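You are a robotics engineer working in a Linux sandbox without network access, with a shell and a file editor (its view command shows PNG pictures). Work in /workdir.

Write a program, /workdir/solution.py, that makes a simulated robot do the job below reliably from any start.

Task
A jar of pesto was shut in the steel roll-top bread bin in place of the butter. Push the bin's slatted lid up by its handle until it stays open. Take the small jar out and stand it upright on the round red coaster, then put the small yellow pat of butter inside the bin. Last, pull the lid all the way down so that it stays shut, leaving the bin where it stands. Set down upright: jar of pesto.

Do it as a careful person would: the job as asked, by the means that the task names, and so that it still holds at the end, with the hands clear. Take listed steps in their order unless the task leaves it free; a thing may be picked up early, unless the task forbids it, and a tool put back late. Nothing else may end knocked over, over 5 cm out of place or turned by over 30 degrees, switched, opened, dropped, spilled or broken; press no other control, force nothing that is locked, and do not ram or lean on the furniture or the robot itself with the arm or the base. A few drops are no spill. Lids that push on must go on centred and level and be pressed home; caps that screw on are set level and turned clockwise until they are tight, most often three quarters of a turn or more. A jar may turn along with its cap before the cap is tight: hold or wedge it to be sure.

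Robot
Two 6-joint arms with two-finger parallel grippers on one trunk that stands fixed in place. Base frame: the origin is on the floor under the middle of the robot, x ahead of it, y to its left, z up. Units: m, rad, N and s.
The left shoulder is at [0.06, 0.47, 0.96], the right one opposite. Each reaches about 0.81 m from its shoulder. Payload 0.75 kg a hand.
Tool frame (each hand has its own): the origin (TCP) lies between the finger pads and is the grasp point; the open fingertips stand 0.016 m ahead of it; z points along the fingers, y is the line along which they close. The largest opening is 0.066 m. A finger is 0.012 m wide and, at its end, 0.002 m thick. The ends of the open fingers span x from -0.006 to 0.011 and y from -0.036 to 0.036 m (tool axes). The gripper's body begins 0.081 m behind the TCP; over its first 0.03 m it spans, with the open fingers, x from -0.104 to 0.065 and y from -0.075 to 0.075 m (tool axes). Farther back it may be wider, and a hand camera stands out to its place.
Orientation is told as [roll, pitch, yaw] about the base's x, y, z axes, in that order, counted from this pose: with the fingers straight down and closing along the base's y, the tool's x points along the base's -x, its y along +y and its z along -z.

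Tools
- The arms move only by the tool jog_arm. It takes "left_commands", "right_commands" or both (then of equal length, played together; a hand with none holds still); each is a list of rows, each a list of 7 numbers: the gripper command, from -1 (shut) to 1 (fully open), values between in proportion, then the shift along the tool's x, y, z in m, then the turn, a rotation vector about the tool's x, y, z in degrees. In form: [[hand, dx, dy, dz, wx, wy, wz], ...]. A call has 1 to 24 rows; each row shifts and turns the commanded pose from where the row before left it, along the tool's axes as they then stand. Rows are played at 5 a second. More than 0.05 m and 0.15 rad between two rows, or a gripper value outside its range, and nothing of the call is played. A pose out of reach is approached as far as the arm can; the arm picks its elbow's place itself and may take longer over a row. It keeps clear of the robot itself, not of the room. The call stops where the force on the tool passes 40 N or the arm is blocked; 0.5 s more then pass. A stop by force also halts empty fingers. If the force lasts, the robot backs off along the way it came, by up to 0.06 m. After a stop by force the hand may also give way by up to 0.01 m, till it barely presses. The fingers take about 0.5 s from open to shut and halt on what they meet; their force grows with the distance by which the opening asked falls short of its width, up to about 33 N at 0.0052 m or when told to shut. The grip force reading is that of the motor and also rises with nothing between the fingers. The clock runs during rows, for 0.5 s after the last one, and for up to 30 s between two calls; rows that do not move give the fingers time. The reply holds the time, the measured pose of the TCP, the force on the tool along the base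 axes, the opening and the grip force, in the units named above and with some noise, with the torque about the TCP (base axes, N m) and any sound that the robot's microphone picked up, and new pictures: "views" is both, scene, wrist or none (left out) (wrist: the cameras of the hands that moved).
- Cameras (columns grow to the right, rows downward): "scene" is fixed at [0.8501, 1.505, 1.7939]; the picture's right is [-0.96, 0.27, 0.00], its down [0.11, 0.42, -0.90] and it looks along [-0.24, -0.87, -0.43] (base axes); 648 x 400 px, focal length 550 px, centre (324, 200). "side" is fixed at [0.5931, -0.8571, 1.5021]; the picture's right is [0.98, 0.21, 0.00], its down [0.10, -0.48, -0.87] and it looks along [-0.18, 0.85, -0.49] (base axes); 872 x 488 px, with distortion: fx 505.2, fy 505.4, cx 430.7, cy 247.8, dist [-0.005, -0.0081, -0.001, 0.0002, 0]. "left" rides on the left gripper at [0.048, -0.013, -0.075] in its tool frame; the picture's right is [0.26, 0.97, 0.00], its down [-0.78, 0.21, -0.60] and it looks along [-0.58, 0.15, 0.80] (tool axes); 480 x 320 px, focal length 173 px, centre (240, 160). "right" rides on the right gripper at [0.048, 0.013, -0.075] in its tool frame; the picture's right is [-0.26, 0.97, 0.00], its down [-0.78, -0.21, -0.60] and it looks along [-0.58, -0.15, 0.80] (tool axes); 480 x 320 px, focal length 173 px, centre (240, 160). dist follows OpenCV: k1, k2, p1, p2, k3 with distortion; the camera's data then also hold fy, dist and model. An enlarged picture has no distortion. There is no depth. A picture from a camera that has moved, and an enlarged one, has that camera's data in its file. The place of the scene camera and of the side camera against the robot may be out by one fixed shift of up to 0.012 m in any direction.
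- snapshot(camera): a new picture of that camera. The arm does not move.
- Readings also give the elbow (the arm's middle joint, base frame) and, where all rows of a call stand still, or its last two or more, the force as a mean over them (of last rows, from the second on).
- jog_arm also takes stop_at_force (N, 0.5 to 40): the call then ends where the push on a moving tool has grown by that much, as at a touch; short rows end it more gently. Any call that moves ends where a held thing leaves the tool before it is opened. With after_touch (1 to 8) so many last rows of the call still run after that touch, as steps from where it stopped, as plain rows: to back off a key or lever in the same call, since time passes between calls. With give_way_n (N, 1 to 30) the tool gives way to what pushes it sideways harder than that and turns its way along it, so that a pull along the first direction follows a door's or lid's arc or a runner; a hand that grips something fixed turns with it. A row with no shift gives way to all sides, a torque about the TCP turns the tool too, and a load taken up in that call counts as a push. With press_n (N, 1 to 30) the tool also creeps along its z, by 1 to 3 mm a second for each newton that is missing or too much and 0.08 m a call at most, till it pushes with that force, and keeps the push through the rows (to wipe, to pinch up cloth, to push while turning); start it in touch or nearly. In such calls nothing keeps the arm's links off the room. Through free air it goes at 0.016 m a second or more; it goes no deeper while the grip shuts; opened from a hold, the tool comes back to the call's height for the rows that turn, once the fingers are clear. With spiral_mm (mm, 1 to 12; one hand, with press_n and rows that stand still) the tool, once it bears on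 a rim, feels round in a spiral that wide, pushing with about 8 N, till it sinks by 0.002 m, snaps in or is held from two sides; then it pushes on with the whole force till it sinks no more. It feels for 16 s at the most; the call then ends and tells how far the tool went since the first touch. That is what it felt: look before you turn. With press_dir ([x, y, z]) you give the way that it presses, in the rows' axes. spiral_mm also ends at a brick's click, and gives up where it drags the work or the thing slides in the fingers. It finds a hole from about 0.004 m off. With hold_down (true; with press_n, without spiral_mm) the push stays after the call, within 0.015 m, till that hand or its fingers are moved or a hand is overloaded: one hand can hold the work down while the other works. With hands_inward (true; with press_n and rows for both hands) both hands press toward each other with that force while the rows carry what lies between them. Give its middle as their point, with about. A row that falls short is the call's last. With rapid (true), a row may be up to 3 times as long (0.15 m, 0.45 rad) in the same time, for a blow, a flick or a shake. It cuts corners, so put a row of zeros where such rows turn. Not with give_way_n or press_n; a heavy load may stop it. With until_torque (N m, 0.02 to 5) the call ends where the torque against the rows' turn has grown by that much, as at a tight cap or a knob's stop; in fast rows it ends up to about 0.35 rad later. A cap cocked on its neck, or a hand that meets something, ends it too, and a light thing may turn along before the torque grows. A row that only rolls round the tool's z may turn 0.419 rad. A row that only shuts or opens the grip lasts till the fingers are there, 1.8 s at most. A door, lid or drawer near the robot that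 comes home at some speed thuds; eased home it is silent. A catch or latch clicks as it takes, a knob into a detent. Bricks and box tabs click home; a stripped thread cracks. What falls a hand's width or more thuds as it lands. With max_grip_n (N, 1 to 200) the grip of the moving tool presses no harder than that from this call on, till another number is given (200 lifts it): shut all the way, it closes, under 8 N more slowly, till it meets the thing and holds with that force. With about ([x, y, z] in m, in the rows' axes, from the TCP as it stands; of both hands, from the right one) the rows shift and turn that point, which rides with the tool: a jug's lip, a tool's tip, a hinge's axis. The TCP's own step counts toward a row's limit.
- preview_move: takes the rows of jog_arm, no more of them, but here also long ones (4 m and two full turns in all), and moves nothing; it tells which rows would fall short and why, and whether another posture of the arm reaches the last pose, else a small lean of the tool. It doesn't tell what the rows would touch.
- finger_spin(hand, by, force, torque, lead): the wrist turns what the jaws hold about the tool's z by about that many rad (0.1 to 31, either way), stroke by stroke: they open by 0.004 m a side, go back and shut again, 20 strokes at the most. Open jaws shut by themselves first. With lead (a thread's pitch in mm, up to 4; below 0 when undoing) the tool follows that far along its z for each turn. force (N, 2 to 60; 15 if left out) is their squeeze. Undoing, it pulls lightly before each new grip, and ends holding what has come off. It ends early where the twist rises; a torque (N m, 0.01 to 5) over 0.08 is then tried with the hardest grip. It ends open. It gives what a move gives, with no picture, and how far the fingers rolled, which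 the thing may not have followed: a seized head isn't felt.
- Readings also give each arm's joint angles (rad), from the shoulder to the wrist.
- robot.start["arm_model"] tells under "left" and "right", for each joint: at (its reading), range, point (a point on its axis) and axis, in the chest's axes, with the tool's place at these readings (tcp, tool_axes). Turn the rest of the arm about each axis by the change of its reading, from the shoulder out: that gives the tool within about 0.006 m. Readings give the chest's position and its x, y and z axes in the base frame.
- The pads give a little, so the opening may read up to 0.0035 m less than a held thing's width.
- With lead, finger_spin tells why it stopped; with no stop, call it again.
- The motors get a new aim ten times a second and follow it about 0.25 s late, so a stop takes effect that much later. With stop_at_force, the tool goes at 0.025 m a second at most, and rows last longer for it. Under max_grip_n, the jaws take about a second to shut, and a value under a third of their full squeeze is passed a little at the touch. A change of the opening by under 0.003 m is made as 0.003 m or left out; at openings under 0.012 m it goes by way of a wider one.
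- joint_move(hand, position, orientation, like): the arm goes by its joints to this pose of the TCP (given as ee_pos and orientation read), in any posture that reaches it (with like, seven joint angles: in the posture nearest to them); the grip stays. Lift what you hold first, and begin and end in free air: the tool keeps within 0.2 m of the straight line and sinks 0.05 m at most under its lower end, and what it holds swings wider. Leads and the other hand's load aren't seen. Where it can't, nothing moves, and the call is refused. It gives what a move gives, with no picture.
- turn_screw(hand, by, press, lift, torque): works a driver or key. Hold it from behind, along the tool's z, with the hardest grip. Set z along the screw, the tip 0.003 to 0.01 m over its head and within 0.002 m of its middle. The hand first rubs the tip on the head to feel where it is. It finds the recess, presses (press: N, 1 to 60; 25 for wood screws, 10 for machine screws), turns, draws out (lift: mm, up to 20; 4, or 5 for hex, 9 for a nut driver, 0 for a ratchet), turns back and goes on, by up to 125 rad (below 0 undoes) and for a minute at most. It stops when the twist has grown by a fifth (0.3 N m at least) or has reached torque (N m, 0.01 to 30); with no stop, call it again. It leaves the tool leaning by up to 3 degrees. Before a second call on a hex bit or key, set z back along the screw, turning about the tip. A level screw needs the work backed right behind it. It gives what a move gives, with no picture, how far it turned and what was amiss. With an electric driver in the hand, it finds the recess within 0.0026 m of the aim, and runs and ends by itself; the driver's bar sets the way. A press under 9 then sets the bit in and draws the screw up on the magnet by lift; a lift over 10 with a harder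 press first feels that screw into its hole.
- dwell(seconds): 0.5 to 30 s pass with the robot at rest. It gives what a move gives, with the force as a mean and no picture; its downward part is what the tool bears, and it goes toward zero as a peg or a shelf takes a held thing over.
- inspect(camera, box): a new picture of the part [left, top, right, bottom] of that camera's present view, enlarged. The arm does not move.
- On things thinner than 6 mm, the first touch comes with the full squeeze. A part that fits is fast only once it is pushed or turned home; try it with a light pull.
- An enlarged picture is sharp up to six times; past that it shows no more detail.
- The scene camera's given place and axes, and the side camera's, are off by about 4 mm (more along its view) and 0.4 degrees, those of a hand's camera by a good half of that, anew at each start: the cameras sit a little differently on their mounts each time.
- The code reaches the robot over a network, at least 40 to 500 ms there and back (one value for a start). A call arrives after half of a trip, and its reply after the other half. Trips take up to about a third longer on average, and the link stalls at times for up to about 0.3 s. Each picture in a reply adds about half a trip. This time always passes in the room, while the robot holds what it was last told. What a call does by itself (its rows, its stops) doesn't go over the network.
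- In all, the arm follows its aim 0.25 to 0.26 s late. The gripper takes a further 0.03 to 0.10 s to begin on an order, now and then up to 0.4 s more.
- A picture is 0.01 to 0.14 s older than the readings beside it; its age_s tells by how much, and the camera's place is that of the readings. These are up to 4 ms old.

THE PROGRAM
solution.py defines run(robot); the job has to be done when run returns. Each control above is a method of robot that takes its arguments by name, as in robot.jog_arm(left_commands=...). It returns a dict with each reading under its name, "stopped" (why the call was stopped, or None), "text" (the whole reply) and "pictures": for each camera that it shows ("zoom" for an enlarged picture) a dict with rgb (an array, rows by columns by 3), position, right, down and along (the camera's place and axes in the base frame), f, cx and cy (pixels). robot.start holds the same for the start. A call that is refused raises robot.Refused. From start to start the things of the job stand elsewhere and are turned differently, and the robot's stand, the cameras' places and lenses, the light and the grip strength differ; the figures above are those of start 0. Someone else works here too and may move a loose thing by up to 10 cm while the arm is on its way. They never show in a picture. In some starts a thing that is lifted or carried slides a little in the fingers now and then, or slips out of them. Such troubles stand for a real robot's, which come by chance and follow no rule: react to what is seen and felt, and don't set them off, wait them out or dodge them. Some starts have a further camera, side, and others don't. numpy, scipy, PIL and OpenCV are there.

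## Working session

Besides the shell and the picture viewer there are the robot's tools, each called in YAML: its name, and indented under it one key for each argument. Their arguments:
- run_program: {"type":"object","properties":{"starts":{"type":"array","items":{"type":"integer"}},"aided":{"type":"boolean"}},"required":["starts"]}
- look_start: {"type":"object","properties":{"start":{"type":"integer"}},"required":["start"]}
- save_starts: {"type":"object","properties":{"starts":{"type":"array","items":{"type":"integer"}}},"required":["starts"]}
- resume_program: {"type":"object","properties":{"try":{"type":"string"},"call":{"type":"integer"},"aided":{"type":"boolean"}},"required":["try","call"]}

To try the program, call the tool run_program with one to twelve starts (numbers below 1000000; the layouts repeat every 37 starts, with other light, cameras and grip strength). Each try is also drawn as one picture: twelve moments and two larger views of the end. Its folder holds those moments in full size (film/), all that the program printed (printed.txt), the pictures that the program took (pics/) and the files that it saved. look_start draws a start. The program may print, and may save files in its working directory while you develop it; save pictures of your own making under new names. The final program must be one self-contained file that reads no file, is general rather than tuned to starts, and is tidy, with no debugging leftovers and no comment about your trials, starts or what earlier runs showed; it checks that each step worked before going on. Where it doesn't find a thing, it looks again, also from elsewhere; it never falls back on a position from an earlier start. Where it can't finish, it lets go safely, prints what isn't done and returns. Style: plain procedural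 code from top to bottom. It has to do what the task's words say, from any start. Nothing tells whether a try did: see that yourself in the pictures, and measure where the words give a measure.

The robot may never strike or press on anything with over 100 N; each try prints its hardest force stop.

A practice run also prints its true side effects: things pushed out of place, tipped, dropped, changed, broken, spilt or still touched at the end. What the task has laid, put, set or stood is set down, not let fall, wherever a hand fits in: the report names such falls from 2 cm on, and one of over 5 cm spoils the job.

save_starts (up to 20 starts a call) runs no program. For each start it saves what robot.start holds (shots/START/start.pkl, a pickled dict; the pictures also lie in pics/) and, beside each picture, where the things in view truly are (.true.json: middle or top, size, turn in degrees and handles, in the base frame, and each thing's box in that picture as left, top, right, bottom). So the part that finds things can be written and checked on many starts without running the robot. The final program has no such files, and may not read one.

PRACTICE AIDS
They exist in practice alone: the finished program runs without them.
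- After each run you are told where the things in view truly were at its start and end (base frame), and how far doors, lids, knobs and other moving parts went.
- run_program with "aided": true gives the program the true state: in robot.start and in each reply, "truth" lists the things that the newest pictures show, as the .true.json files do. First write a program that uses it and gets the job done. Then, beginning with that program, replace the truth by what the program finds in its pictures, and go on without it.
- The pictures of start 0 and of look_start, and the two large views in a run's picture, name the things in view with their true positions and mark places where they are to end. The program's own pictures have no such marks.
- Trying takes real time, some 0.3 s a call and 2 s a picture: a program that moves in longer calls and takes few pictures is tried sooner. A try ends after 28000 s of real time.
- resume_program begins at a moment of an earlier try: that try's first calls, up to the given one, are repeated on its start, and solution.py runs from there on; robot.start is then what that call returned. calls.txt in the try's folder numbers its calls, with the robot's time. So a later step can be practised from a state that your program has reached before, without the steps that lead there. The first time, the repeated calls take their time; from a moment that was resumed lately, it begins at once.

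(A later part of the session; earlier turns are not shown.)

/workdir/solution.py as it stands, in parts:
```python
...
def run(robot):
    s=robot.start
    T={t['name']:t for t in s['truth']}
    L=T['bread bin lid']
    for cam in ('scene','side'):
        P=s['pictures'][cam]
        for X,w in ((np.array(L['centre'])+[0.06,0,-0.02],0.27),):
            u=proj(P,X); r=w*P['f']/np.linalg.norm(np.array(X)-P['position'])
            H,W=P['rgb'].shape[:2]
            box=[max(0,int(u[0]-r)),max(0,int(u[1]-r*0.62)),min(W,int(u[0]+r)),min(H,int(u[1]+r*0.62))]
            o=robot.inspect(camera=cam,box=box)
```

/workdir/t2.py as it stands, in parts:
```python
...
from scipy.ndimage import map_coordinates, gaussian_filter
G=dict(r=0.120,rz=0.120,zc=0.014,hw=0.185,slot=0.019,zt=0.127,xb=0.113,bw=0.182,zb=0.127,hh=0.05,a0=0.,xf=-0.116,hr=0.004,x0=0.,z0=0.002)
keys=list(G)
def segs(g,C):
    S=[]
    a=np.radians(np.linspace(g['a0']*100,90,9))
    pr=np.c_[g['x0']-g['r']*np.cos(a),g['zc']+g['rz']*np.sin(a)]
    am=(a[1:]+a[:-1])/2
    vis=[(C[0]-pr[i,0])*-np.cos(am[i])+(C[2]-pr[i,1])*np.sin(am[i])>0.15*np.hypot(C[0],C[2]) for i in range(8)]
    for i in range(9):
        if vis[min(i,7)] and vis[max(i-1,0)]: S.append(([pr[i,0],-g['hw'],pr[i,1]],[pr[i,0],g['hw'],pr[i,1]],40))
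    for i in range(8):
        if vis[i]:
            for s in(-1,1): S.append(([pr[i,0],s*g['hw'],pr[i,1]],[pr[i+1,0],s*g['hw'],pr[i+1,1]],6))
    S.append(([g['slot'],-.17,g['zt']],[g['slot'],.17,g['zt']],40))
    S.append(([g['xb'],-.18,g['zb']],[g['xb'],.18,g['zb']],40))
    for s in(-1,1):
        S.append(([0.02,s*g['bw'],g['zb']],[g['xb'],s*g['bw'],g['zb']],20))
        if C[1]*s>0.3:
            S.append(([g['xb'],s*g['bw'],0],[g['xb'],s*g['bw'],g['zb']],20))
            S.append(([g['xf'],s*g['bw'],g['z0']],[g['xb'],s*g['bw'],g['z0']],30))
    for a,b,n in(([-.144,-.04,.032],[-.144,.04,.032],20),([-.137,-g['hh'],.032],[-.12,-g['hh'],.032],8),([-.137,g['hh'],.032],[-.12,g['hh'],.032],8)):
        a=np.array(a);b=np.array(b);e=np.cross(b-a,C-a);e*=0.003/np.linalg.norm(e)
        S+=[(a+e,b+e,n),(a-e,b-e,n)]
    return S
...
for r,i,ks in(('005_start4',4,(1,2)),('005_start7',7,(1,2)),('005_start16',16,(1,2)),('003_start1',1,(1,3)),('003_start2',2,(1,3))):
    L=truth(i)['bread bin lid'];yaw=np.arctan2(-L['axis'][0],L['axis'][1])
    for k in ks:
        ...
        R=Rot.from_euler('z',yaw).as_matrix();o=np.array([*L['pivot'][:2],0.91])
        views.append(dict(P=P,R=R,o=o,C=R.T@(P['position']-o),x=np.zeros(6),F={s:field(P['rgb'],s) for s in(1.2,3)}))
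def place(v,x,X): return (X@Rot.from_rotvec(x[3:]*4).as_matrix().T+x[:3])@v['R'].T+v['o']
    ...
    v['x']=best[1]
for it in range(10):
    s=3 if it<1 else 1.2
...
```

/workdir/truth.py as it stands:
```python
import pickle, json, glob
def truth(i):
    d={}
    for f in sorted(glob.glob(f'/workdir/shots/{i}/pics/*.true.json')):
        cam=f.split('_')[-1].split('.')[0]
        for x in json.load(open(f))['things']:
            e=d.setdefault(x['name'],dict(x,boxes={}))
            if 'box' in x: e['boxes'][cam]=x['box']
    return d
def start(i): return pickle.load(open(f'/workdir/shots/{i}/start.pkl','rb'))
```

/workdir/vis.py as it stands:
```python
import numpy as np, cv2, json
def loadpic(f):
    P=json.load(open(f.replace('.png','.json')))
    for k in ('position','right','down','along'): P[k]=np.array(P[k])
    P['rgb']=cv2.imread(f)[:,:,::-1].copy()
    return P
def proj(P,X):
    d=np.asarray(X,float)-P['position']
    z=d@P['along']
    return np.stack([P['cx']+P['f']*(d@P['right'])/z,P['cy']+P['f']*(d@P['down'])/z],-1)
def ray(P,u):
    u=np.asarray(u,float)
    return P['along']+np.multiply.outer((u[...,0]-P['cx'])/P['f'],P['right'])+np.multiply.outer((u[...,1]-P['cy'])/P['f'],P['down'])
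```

View /workdir/v/a.png

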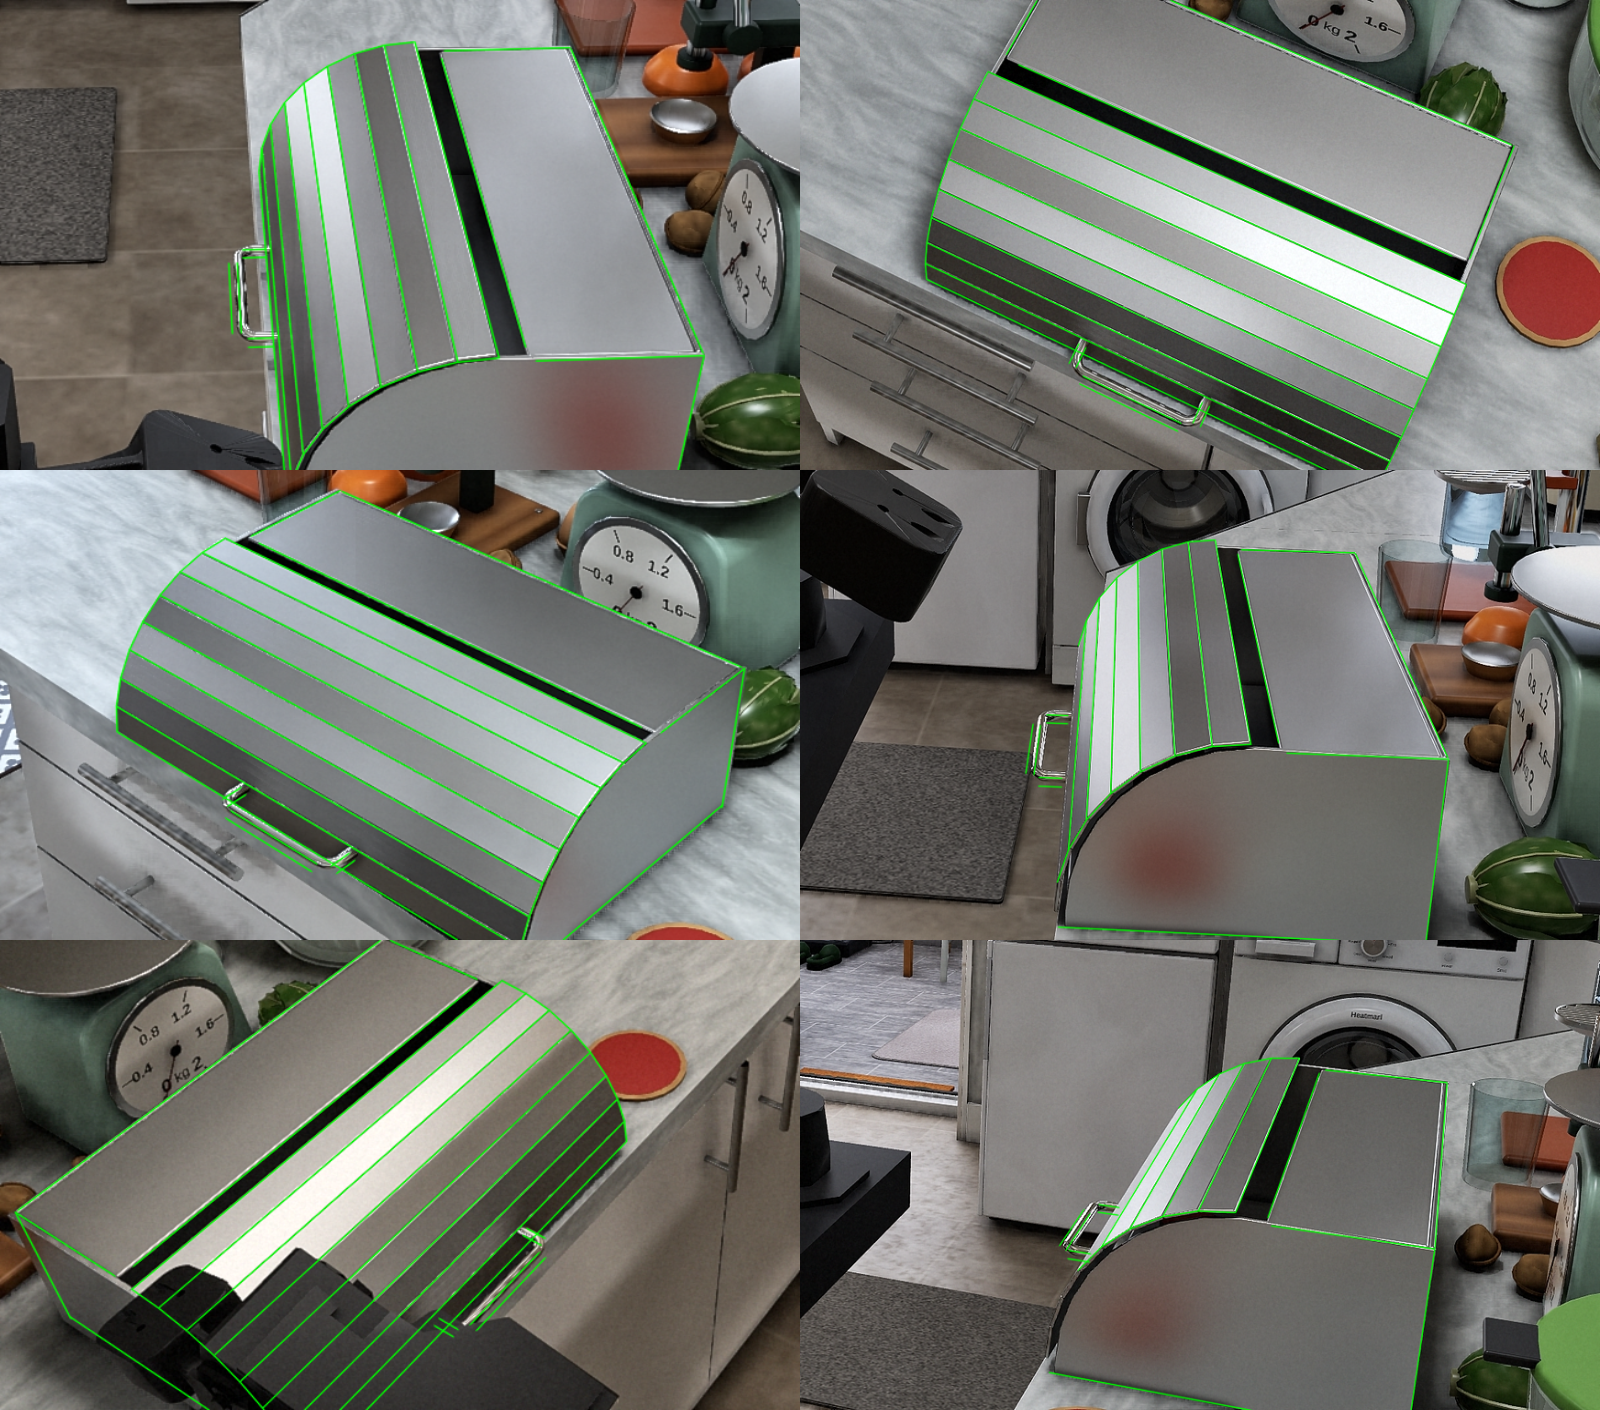

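```bash
cd /workdir; python3 - <<'E'
s=open('t2.py').read()
s=s.replace("G=dict(r=0.120,rz=0.120,zc=0.014,hw=0.185,slot=0.019,zt=0.127,xb=0.113,bw=0.182,zb=0.127,hh=0.05,a0=0.,xf=-0.116,hr=0.004,x0=0.,z0=0.002)","G=dict(r=0.1171,rz=0.1199,zc=0.013,hw=0.1855,slot=0.0164,zt=0.1267,xb=0.1153,bw=0.1818,zb=0.1264,hh=0.049,a0=0.,xf=-0.116,hr=0.004,x0=-0.0019,z0=0.0027,hx=-0.141,hz=0.034)")
s=s.replace("(([-.144,-.04,.032],[-.144,.04,.032],20),([-.137,-g['hh'],.032],[-.12,-g['hh'],.032],8),([-.137,g['hh'],.032],[-.12,g['hh'],.032],8))","(([g['hx'],-.038,g['hz']],[g['hx'],.038,g['hz']],20),([-.133,-g['hh'],g['hz']],[-.12,-g['hh'],g['hz']],8),([-.133,g['hh'],g['hz']],[-.12,g['hh'],g['hz']],8))").replace("e*=0.003","e*=0.0036").replace("range(10)","range(4)")
open('t2.py','w').write(s)
E
python3 t2.py | tail -11 | head -3
python3 - <<'E'
import pickle,cv2,numpy as np
from vis import *
from scipy.spatial.transform import Rotation as Rot
G,views=pickle.load(open('/workdir/geo.pkl','rb'))
ims=[]
for v in views[:8]:
    place=lambda X:(np.array(X)@Rot.from_rotvec(v['x'][3:]*4).as_matrix().T+v['x'][:3])@v['R'].T+v['o']
    c=proj(v['P'],place([G['hx'],0,G['hz']])).astype(int)
    im=cv2.copyMakeBorder(v['P']['rgb'],100,100,100,100,0)[c[1]+30:c[1]+170,c[0]+30:c[0]+170]
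    im=cv2.resize(im,None,fx=3,fy=3,interpolation=cv2.INTER_CUBIC)
    u=(proj(v['P'],place([[-.118,-G['hh'],G['hz']],[G['hx'],-G['hh'],G['hz']],[G['hx'],G['hh'],G['hz']],[-.118,G['hh'],G['hz']]]))-(c-70))*3-.5
    cv2.polylines(im,[np.round(u*16).astype(np.int32)],False,(0,255,0),1,cv2.LINE_AA,4);ims.append(im)
cv2.imwrite('/workdir/v/a.png',np.vstack([np.hstack(ims[:4]),np.hstack(ims[4:])])[:,:,::-1])
E
```

```text
-4.82490103396646 {'r': 0.1165, 'rz': 0.1202, 'zc': 0.0127, 'hw': 0.1853, 'slot': 0.0162, 'zt': 0.1266, 'xb': 0.1149, 'bw': 0.1821, 'zb': 0.1263, 'hh': 0.0497, 'a0': -0.0002, 'xf': -0.116, 'hr': 0.004, 'x0': -0.0022, 'z0': 0.0031, 'hx': -0.139, 'hz': 0.0358}
[  4.6  -9.2 -12.8  -0.6  -0.7  -0. ]
[-5.8 -1.2 -6.  -0.3  0.6  0.1]
```

View /workdir/v/a.png

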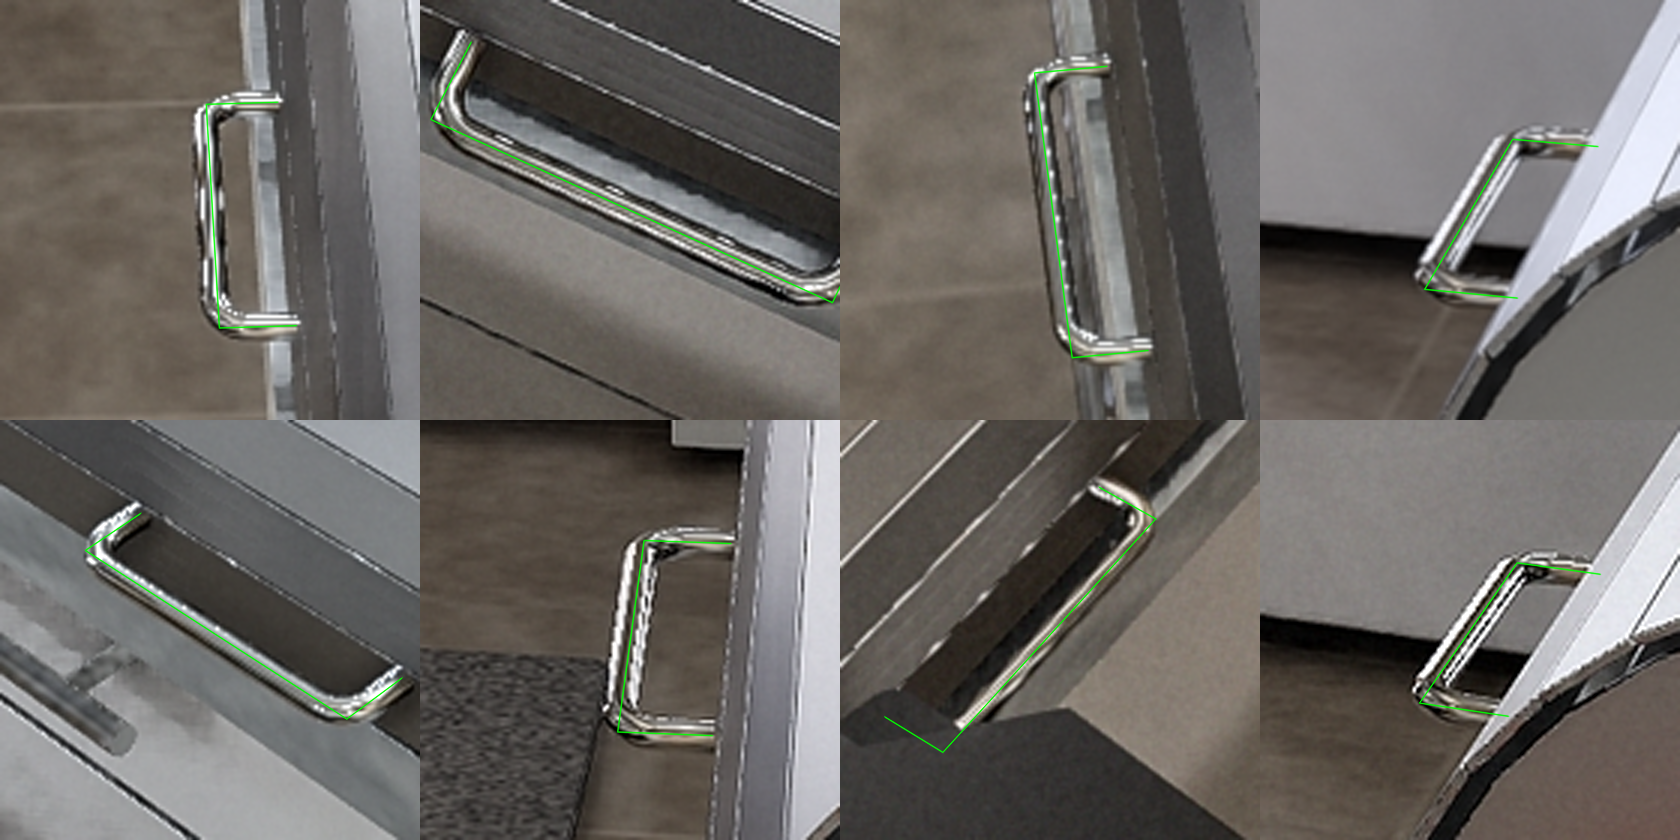

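```bash
cd /workdir; cat > fit.py <<'E'
import numpy as np, cv2
from scipy.spatial.transform import Rotation as Rot
COUNTER=0.91
HINGE=np.array([0,0,0.134]); BAR=np.array([-0.1425,0,0.034])
def rot(v): return Rot.from_rotvec(v).as_matrix()
def straighten(P):
    if 'dist' not in P: return P
    K=np.array([[P['f'],0,P['cx']],[0,P.get('fy',P['f']),P['cy']],[0,0,1]])
    K2=K.copy();K2[1,1]=P['f']
    Q={k:v for k,v in P.items() if k not in('dist','fy')}
    Q['rgb']=cv2.undistort(P['rgb'],K,np.array(P['dist'],float),None,K2)
    return Q
def axes(P): return np.array([P['right'],P['down'],P['along']]).T
def project(P,X):
    d=(np.asarray(X,float)-P['position'])@axes(P)
    return d[...,:2]/np.maximum(d[...,2:],1e-3)*P['f']+[P['cx'],P['cy']]
def lid_points(X,angle): return (np.asarray(X)-HINGE)@rot([0,angle,0]).T+HINGE
def bin_lines(eye,angle=0.):
    L=[]
    e=lid_points(eye,-angle)
    a=np.linspace(0,np.pi/2,9)
    rim=np.c_[-0.005-0.117*np.cos(a),0*a,0.011+0.12*np.sin(a)]
    w=np.array([0,0.185,0])
    m=(a[1:]+a[:-1])/2
    sight=(e-rim[:8])*[1,0,1];sight/=np.linalg.norm(sight,axis=1)[:,None]
    face=-sight[:,0]*np.cos(m)+sight[:,2]*np.sin(m)
    seen=face>0.12
    for i in range(9):
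        if seen[min(i,7)] and seen[max(i-1,0)]: L.append((rim[i]-w,rim[i]+w,1.0))
    for i in range(8):
        for s in(-1,1):
            if seen[i] or e[1]*s>0.25: L.append((rim[i]+s*w,rim[i+1]+s*w,3.0))
    if e[0]<BAR[0]+0.02 or seen[1]:
        for p,q in(([0,-.038,0],[0,.038,0]),([.008,-.05,0],[.02,-.05,0]),([.008,.05,0],[.02,.05,0])):
            p,q=BAR+p,BAR+q
            n=np.cross(q-p,e-p);n*=0.0045/np.linalg.norm(n)
            L+=[(p+n,q+n,3.0),(p-n,q-n,3.0)]
    L=[(lid_points(p,angle),lid_points(q,angle),k) for p,q,k in L]
    if eye[2]>0.127+0.3*abs(eye[0]):
        L.append(([.013,-.175,.125],[.013,.175,.125],1.0))
        L.append(([.112,-.18,.125],[.112,.18,.125],1.0))
        for s in(-1,1): L.append(([.01,s*.182,.125],[.112,s*.182,.125],2.0))
    for s in(-1,1):
        if eye[1]*s>0.3:
            L.append(([.112,s*.182,0],[.112,s*.182,.125],1.0))
            L.append(([-.116,s*.182,0],[.112,s*.182,0],1.0))
    return L
def sample(L,step):
    X,T=[],[]
    for p,q,k in L:
        p,q=np.array(p),np.array(q);l=np.linalg.norm(q-p)
        n=max(1,round(l*k/step))
        X.append(p+np.outer((np.arange(n)+.5)/n,q-p));T.append(np.tile((q-p)/l,(n,1)))
    return np.vstack(X),np.vstack(T)
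BINS=16
def edge_distances(rgb,hide=None):
    g=cv2.GaussianBlur(np.sqrt(rgb.astype(np.float32).mean(2)+8),(0,0),0.8)
    gx,gy=(cv2.Sobel(g,cv2.CV_32F,*d)*100 for d in((1,0),(0,1)))
    low=max(35.,1.3*np.percentile(np.hypot(gx,gy),35))
    edges=cv2.Canny(gx.astype(np.int16),gy.astype(np.int16),low,2*low,L2gradient=True)>0
    if hide is not None: edges&=~hide
    way=0.5*np.arctan2(cv2.GaussianBlur(2*gx*gy,(0,0),1.5),cv2.GaussianBlur(gx*gx-gy*gy,(0,0),1.5))+np.pi/2
    D=[]
    for b in range(BINS):
        off=np.abs((way-b*np.pi/BINS+np.pi/2)%np.pi-np.pi/2)
        D.append(cv2.distanceTransform((~(edges&(off<0.19))).astype(np.uint8),cv2.DIST_L2,3))
    return np.minimum(np.array(D),100)
def edge_field(D,width,hide=None):
    F=np.exp(-0.5*(D/width)**2)
    k=int(8*width+15)|1
    F=np.array([f-0.8*cv2.blur(f,(k,k)) for f in F])
    if hide is not None: F[:,hide]=0.1
    F[:,[0,-1],:]=0.05;F[:,:,[0,-1]]=0.05
    return F
def match(P,F,X,T,Rs,ts):
    A=axes(P)
    M=(A.T@Rs).astype(np.float32);o=((ts-P['position'])@A).astype(np.float32)
    out=[]
    X=X.T.astype(np.float32);T=T.T.astype(np.float32)
    for i in range(0,len(M),1000):
        p=M[i:i+1000]@X+o[i:i+1000,:,None];t=M[i:i+1000]@T
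        z=np.maximum(p[:,2],1e-3);x=p[:,0]/z;y=p[:,1]/z
        b=np.round(np.arctan2(t[:,1]-y*t[:,2],t[:,0]-x*t[:,2])*(BINS/np.pi)).astype(int)%BINS
        u=np.clip(x*P['f']+P['cx'],0,F.shape[2]-1).astype(int);v=np.clip(y*P['f']+P['cy'],0,F.shape[1]-1).astype(int)
        out.append(F[b,v,u].mean(1))
    return np.concatenate(out)
def search(score,spread,widths,count=6000,rng=None):
    rng=np.random.default_rng(0)
    xs=rng.uniform(-1,1,(count,len(spread)))*spread
    for k,w in enumerate(widths):
        s=score(xs,w)
        keep=xs[np.argsort(-s)[:max(10,int(200*0.6**k))]]
        best=keep[0],s.max()
        n=1500
        pick=lambda:keep[rng.integers(len(keep),size=n)]
        xs=np.vstack([keep,pick()+0.3*(pick()-pick())*rng.random((n,1))+rng.normal(size=(n,len(spread)))*spread*0.12*0.65**k*rng.random((n,1))])
    return best
def overlay(P,R,t,L,s=1):
    im=cv2.resize(P['rgb'],None,fx=s,fy=s,interpolation=cv2.INTER_CUBIC)
    for p,q,k in L:
        W=np.linspace(p,q,12)@R.T+t
        W=W[(W-P['position'])@P['along']>0.02]
        if len(W)>1: cv2.polylines(im,[np.round((project(P,W)*s-.5)*16).astype(np.int32)],False,(0,255,0),1,cv2.LINE_AA,4)
    return im
E
cat > t3.py <<'E'
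from fit import *
from truth import *
import time
def coarse(P):
    D=edge_distances(P['rgb'])
    c=np.array([0.58,0.1,COUNTER])
    X,T=sample(bin_lines(P['position']-c),0.025)
    px=P['f']/np.linalg.norm(P['position']-c)
    Fs={}
    def score(xs,w):
        if w not in Fs: Fs[w]=edge_field(D,max(1.0,w*px))
        return match(P,Fs[w],X,T,rot(np.outer(xs[:,2],[0,0,1])),c+xs*[1,1,0])
    x,s=search(score,np.array([.15,.35,.4]),[.005,.005,.004,.003,.003,.002,.002,.002],30000)
    return c[:2]+x[:2],x[2],s
for i in range(40):
    L=truth(i)['bread bin lid'];yaw=np.arctan2(-L['axis'][0],L['axis'][1]);S=start(i)
    o=''
    for cam in('scene','side'):
        t=time.time();p,y,s=coarse(straighten(S['pictures'][cam]))
        o+=f' | {np.round((p-L["pivot"][:2])*1e3)} {np.degrees(y-yaw):5.1f} s={s:.2f} {time.time()-t:.1f}s'
    print(i,o)
E
python3 t3.py
```

```text
0  | [ 9. 28.]   0.5 s=0.45 0.4s | [-6. -1.]   0.1 s=0.49 0.5s
1  | [-10.  13.]   0.1 s=0.36 0.4s | [ -0. -15.]  -0.1 s=0.46 0.4s
2  | [-10.   4.]   0.2 s=0.44 0.4s | [ 9. -8.]  -0.2 s=0.47 0.5s
3  | [6. 5.]  -0.4 s=0.51 0.3s | [-10.   6.]   0.5 s=0.38 0.6s
4  | [  5. -20.]  -0.6 s=0.45 0.4s | [-5. -1.]  -0.0 s=0.51 0.7s
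5  | [-10.   7.]   0.4 s=0.48 0.5s | [ 6. -9.]  -0.2 s=0.50 0.4s
6  | [2. 2.]   0.2 s=0.44 0.3s | [-19. -26.]  -1.0 s=0.39 0.6s
7  | [ -9. -11.]   0.2 s=0.45 0.4s | [ -2. -22.]   0.1 s=0.40 0.4s
8  | [ 10. -10.]  -0.2 s=0.53 0.3s | [  4. -16.]   0.4 s=0.49 0.5s
9  | [-1.  3.]   0.7 s=0.40 0.5s | [-5. -2.]   0.7 s=0.43 0.6s
10  | [-3. -8.]  -0.3 s=0.49 0.5s | [  3. -14.]   0.7 s=0.51 0.5s
11  | [-11.   6.]   0.6 s=0.32 0.5s | [-3. -4.]   0.4 s=0.47 0.7s
12  | [-14.   1.]  -0.2 s=0.48 0.4s | [ -5. -20.]   0.0 s=0.31 0.6s
13  | [-1.  9.]  -0.3 s=0.46 0.4s | [ -4. -12.]   0.0 s=0.49 0.6s
14  | [-16.  14.]   0.5 s=0.39 0.5s | [-23. -37.]  -0.9 s=0.34 0.6s
15  | [  4. -16.]  -0.3 s=0.46 0.4s | [-2.  6.]  -0.2 s=0.49 0.7s
16  | [-14. -10.]   0.0 s=0.45 0.4s | [ -1. -18.]  -0.1 s=0.46 0.6s
17  | [12. 10.]   0.4 s=0.52 0.4s | [ -1. -34.]   0.0 s=0.40 0.6s
18  | [-11.  11.]  -0.4 s=0.48 0.5s | [-7.  1.]   0.1 s=0.56 0.6s
19  | [-7. 20.]   0.5 s=0.43 0.5s | [-19. -29.]   1.1 s=0.35 0.6s
20  | [-6. -6.]  -0.0 s=0.48 0.5s | [  2. -16.]  -0.1 s=0.45 0.5s
21  | [-2. -4.]  -0.0 s=0.47 0.5s | [-7.  3.]  -0.1 s=0.48 0.6s
22  | [ -1. -15.]  -0.2 s=0.53 0.4s | [-12. -15.]  -0.1 s=0.37 0.7s
23  | [ -5. -23.]  -0.0 s=0.42 0.4s | [-4. -6.]  -0.2 s=0.46 0.6s
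24  | [-2. -1.]   0.1 s=0.53 0.5s | [  3. -24.]   0.2 s=0.46 0.5s
25  | [15. 16.]  -0.1 s=0.45 0.4s | [ 6. 18.]   0.3 s=0.40 0.5s
26  | [ -2. -11.]  -0.1 s=0.39 0.5s | [ -2. -15.]  -0.1 s=0.45 0.6s
27  | [12.  3.]   0.4 s=0.50 0.3s | [-6. -6.]   0.4 s=0.41 0.6s
28  | [-2. 11.]   0.5 s=0.47 0.4s | [2. 2.]  -0.4 s=0.49 0.7s
29  | [-14.   4.]  -0.3 s=0.49 0.4s | [-6.  6.]  -0.0 s=0.41 0.6s
30  | [-19.  10.]   0.2 s=0.47 0.5s | [  1. -24.]   0.3 s=0.39 0.6s
31  | [2. 9.]   0.1 s=0.50 0.4s | [ -4. -17.]   0.6 s=0.41 0.4s
32  | [10.  3.]   0.1 s=0.29 0.4s | [1. 1.]  -0.0 s=0.49 0.6s
33  | [-3.  9.]   0.0 s=0.43 0.4s | [ 1. -7.]  -0.1 s=0.51 0.7s
34  | [ 9. 12.]   0.5 s=0.52 0.3s | [ -4. -27.]   0.3 s=0.40 0.5s
35  | [-3.  1.]   0.1 s=0.47 0.4s | [ 8. 17.]  -0.2 s=0.37 0.6s
36  | [-10.   8.]   0.8 s=0.38 0.4s | [  4. -15.]  -0.1 s=0.50 0.5s
37  | [-4. 16.]   0.6 s=0.53 0.4s | [ -8. -14.]   0.2 s=0.48 0.6s
38  | [  3. -13.]   0.5 s=0.50 0.3s | [ -2. -15.]  -0.1 s=0.44 0.6s
39  | [-3. -5.]   0.2 s=0.54 0.4s | [-9.  2.]  -0.2 s=0.45 0.7s
```

```bash
cd /workdir; cat >> fit.py <<'E'
def finger_mask(rgb):
    dark=(cv2.GaussianBlur(rgb.max(2),(0,0),1.5)<38).astype(np.uint8)
    dark=cv2.morphologyEx(dark,cv2.MORPH_OPEN,np.ones((5,5),np.uint8))
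    n,lab,st,_=cv2.connectedComponentsWithStats(dark)
    ids=[i for i in range(1,n) if st[i,4]>3000 and st[i,1]+st[i,3]>=rgb.shape[0]-60]
    return cv2.dilate(np.isin(lab,ids).astype(np.uint8),np.ones((7,7),np.uint8))>0
def fit_hand(P,Rb,tb,tcp,angle=0.,shift=0.025,turn=0.12,lines=bin_lines):
    hide=finger_mask(P['rgb'])
    D=edge_distances(P['rgb'],hide)
    L=lines(Rb.T@(P['position']-tb),angle)
    X,T=sample(L,0.015)
    Fs={}
    def poses(xs):
        Q=rot(xs[:,3:]); return Q@Rb,Q@(tb-tcp)+tcp+xs[:,:3]
    def score(xs,w):
        if w not in Fs: Fs[w]=edge_field(D,w,hide)
        return match(P,Fs[w],X,T,*poses(xs))
    x,s=search(score,np.array([shift]*3+[turn]*3),[4,3,3,2.5,2,2,1.5,1.5,1.2,1.2,1.2,1.2],40000)
    R,t=poses(x[None])
    return R[0],t[0],s,x,L
E
cat > t4.py <<'E'
from fit import *
import pickle,time,sys
log=pickle.load(open('runs/004_start2/log.pkl','rb'))
ims=[]
for o in log[1:]:
    for h,P in o['pictures'].items():
        t0=time.time()
        R,t,s,x,L=fit_hand(P,np.eye(3),np.array([0.608,0.15,0.91]),np.array(o[h+'_ee_pos']))
        Rt=Rot.from_euler('xyz',o[h+'_orientation']).as_matrix()@np.diag([-1,1,-1])
        print(h,'true-read mm',np.round(-x[:3]*1e3,1),'deg',np.round(-np.degrees(x[3:]),1),'tool',np.round(-np.degrees(Rt.T@x[3:]),1),round(s,2),o[h+'_joint angles'],round(time.time()-t0,1))
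        ims.append(overlay(P,R,t,L,1.2))
cv2.imwrite('v/a.png',np.vstack([np.hstack(ims[i:i+3]) for i in (0,3,6)])[:,:,::-1])
E
python3 t4.py
```

```text
left true-read mm [8.5 0.4 4.7] deg [4.4 1.7 1.9] tool [-3.7  3.1 -1.6] 0.31 [0.618, 0.182, 0.0, 0.846, -0.035, 2.03, 0.255] 0.6
left true-read mm [ 2.6 -7.6 -1.4] deg [4.9 0.1 4.2] tool [-4.9  1.2 -3.9] 0.3 [0.621, 0.337, 0.0, 0.613, -0.002, 2.138, 0.374] 0.6
left true-read mm [12.6  4.2  4.8] deg [3.5 0.1 0.4] tool [-2.8  0.9  2. ] 0.39 [0.96, -0.162, 0.0, 1.826, -0.565, 0.965, 0.923] 0.5
left true-read mm [12.3  5.9 -1.6] deg [ 3.8 -0.3 -0.3] tool [-1.8 -1.5  3. ] 0.43 [0.88, -0.309, 0.0, 2.089, -0.632, 0.492, 2.255] 0.5
left true-read mm [13.6  2.1  3.3] deg [ 2.9 -1.4  0.1] tool [-0.4 -1.4  2.9] 0.4 [0.819, -0.271, 0.0, 2.257, -1.438, 0.241, 3.053] 0.4
left true-read mm [13.1  2.9  3.9] deg [ 2.8 -1.2 -0.2] tool [-0.5 -1.   2.8] 0.38 [0.815, -0.269, 0.0, 2.258, -1.44, 0.239, 3.053] 0.5
right true-read mm [-13.6 -15.6  11.4] deg [ 6.  -5.9  6. ] tool [-3.7 -7.6 -5.9] 0.14 [0.517, 0.469, 0.0, 0.586, -0.007, 2.087, 0.171] 0.6
right true-read mm [ 29.9 -36.7  -9.1] deg [ 4.6  3.7 12.7] tool [ -9.5   0.8 -10.3] 0.16 [0.557, 0.349, 0.0, 1.222, -0.019, 1.26, 0.037] 0.6
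right true-read mm [ 2.4  4.8 -4.5] deg [-1.3  0.4 -0.3] tool [ 0.7  1.1 -0.3] 0.3 [0.574, -0.012, 0.0, 1.639, 0.091, 0.853, -0.159] 0.6
```

View /workdir/v/a.png

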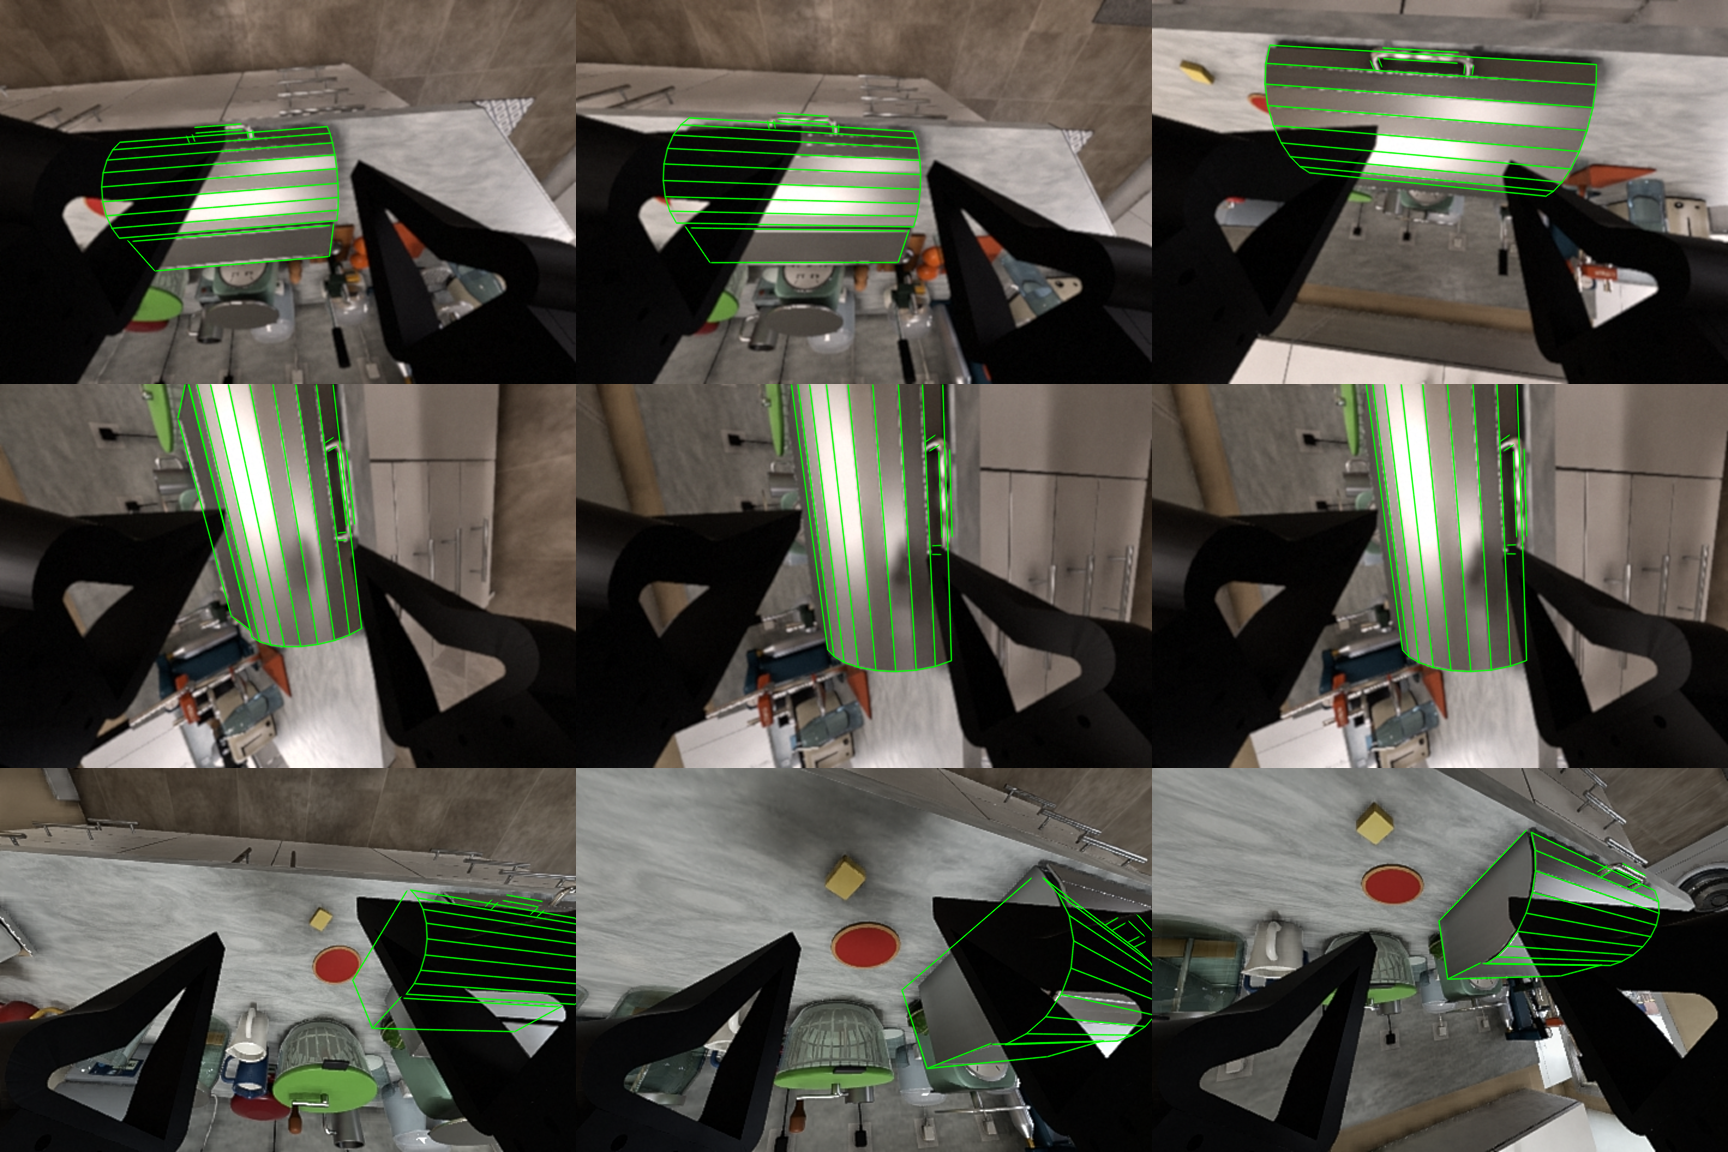

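```bash
cd /workdir; cat > solution.py <<'E'
import numpy as np, pickle
from scipy.spatial.transform import Rotation as Rot
R0=np.diag([-1.,1,-1])
def rot(v): return Rot.from_rotvec(v).as_matrix()
def pose(o,h): return np.array(o[h+'_ee_pos']),Rot.from_euler('xyz',o[h+'_orientation']).as_matrix()@R0
def rows(p0,Ra,p1,Rb,g,step=0.03,ang=0.12):
    w=Rot.from_matrix(Ra.T@Rb).as_rotvec()
    n=max(1,int(np.ceil(max(np.linalg.norm(p1-p0)/step,np.linalg.norm(w)/ang))))
    return [[g,*((Ra@rot(w*k/n)).T@(p1-p0)/n).tolist(),*np.degrees(w/n).tolist()] for k in range(n)]
def proj(P,X):
    d=np.array(X)-P['position']
    return np.array([P['cx']+P['f']*(d@P['right'])/(d@P['along']),P['cy']+P['f']*(d@P['down'])/(d@P['along'])])
def run(robot):
    o=robot.start;log=[]
    P=o['pictures']['side']
    cmd=pose(o,'right')
    p=np.array([0.58,-0.2,1.02])
    v=P['position']-p;v/=np.linalg.norm(v)
    z=np.array([0.8,0.1,-0.6]);z-=v*(z@v);z/=np.linalg.norm(z)
    for y,g in((-v,1),(np.cross(z,v),1),(np.cross(z,v),-0.7)):
        R=np.c_[np.cross(y,z),y,z]
        rs=rows(*cmd,p,R,g)+[[g,0,0,0,0,0,0]]*3;cmd=(p,R)
        for i in range(0,len(rs),24): o=robot.jog_arm(right_commands=rs[i:i+24],views='wrist' if i+24>=len(rs) else 'none')
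        print(o['stopped'],o['right_opening'])
        u=proj(P,p-0.09*z);r=0.17*P['f']/np.linalg.norm(P['position']-p)
        zo=robot.inspect(camera='side',box=[int(u[0]-1.3*r),int(u[1]-r),int(u[0]+1.3*r),int(u[1]+r)])
        log.append((o,zo))
    pickle.dump(log,open('log.pkl','wb'))
E
```

```text
(no output)
```

run_program:
  starts: [31]
  aided: true

```text
start 31: the program ran to its end; ended at 11 s after 6 calls; force stops 0; side effects: none; picture: runs/006_start31/film.png
truly, at the start (base frame, m): bread bin lid middle [0.473, 0.05, 0.992], turned to -0.0 degrees (shut 0.0, open 105.0); cork coaster middle [0.661, -0.229, 0.912], turned -93.0 degrees; butter pat middle [0.573, -0.238, 0.917], turned -27.0 degrees; bread bin top [0.555, 0.05, 0.916], turned -90.0 degrees
truly, at the end (base frame, m): bread bin lid middle [0.474, 0.051, 0.992], turned to -0.0 degrees (shut 0.0, open 105.0); cork coaster middle [0.661, -0.229, 0.912], turned -93.0 degrees; butter pat middle [0.573, -0.238, 0.917], turned -27.0 degrees; bread bin top [0.556, 0.052, 0.916], turned -90.0 degrees; lettuce heart middle [0.737, -0.09, 0.935], turned -91.0 degrees; salad spinner lid middle [0.823, -0.25, 1.033], turned to -0.0 degrees (shut 0.0, open 100.0); salad spinner basket middle [0.825, -0.25, 0.955], turned to 0.0 degrees (shut 0.0, open 360.0); salad spinner middle [0.825, -0.25, 0.968], turned -90.0 degrees; salad spinner crank middle [0.825, -0.294, 1.075], turned to -0.0 degrees (shut 0.0, open 360.0); bread bin middle [0.557, 0.052, 0.973], turned -90.0 degrees; cream jug middle [0.743, -0.412, 0.953], turned 180.0 degrees; spring scale needle middle [0.75, 0.04, 0.969], turned to -0.0 degrees (shut 0.0, open 320.0); spring scale middle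 [0.808, 0.03, 0.985], turned -90.0 degrees; spring scale pan middle [0.81, 0.03, 1.089], slid to -0.0 (shut -0.002, open 0.022); culture pot middle [0.915, -0.1, 0.953], turned -90.0 degrees; milk jug middle [0.89, -0.431, 0.963], turned -90.0 degrees
truly, parts that move: bread bin lid turns from 0 (shut) to 105 (open) degrees: -0 at the start, -0 to -0 on the way, -0 at the end; salad spinner lid turns from 0 (shut) to 100 (open) degrees: -0 at the start, -0 to -0 on the way, -0 at the end; salad spinner basket turns from 0 (shut) to 360 (open) degrees: 0 at the start, 0 to 0 on the way, 0 at the end; salad spinner crank turns from 0 (shut) to 360 (open) degrees: -0 at the start, -0 to -0 on the way, -0 at the end; spring scale pan slides from -2 (shut) to 22 (open) mm: -0 at the start, -0 to -0 on the way, -0 at the end; butter churn lid turns from 0 (shut) to 115 (open) degrees: -0 at the start, -0 to -0 on the way, -0 at the end; spring scale needle turns from 0 (shut) to 320 (open) degrees: -0 at the start, -0 to -0 on the way, -0 at the end
None 0.066
None 0.066
None 0.0098
```

```bash
cd /workdir; cat > t5.py <<'E'
from fit import *
import pickle
log=pickle.load(open('runs/006_start31/log.pkl','rb'))
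ims=[]
for k,(o,zo) in enumerate(log):
    P=zo['pictures']['zoom'];im=np.clip((P['rgb']/255.)**0.45*300-30,0,255).astype(np.uint8)
    p=np.array(o['right_ee_pos']);R=Rot.from_euler('xyz',o['right_orientation']).as_matrix()@np.diag([-1,1,-1])
    a=R[:,0 if k==0 else 1]
    for zz in np.arange(-.22,.03,.02):
        for aa in np.arange(-.12,.121,.02):
            u=project(P,p+zz*R[:,2]+aa*a)
            cv2.circle(im,tuple(int(x) for x in u),3 if abs(zz)<1e-6 and abs(aa)<1e-6 else 1,(255,0,0) if abs(aa)<1e-6 else(0,255,0) if aa>0 else (0,128,255),-1)
    ims.append(im)
w=np.zeros_like(ims[0]);w[:320,:480]=log[2][0]['pictures']['right']['rgb']
cv2.imwrite('v/a.png',np.vstack([np.hstack(ims[:2]),np.hstack([ims[2],w])])[:,:,::-1])
E
python3 t5.py
```

```text
(no output)
```

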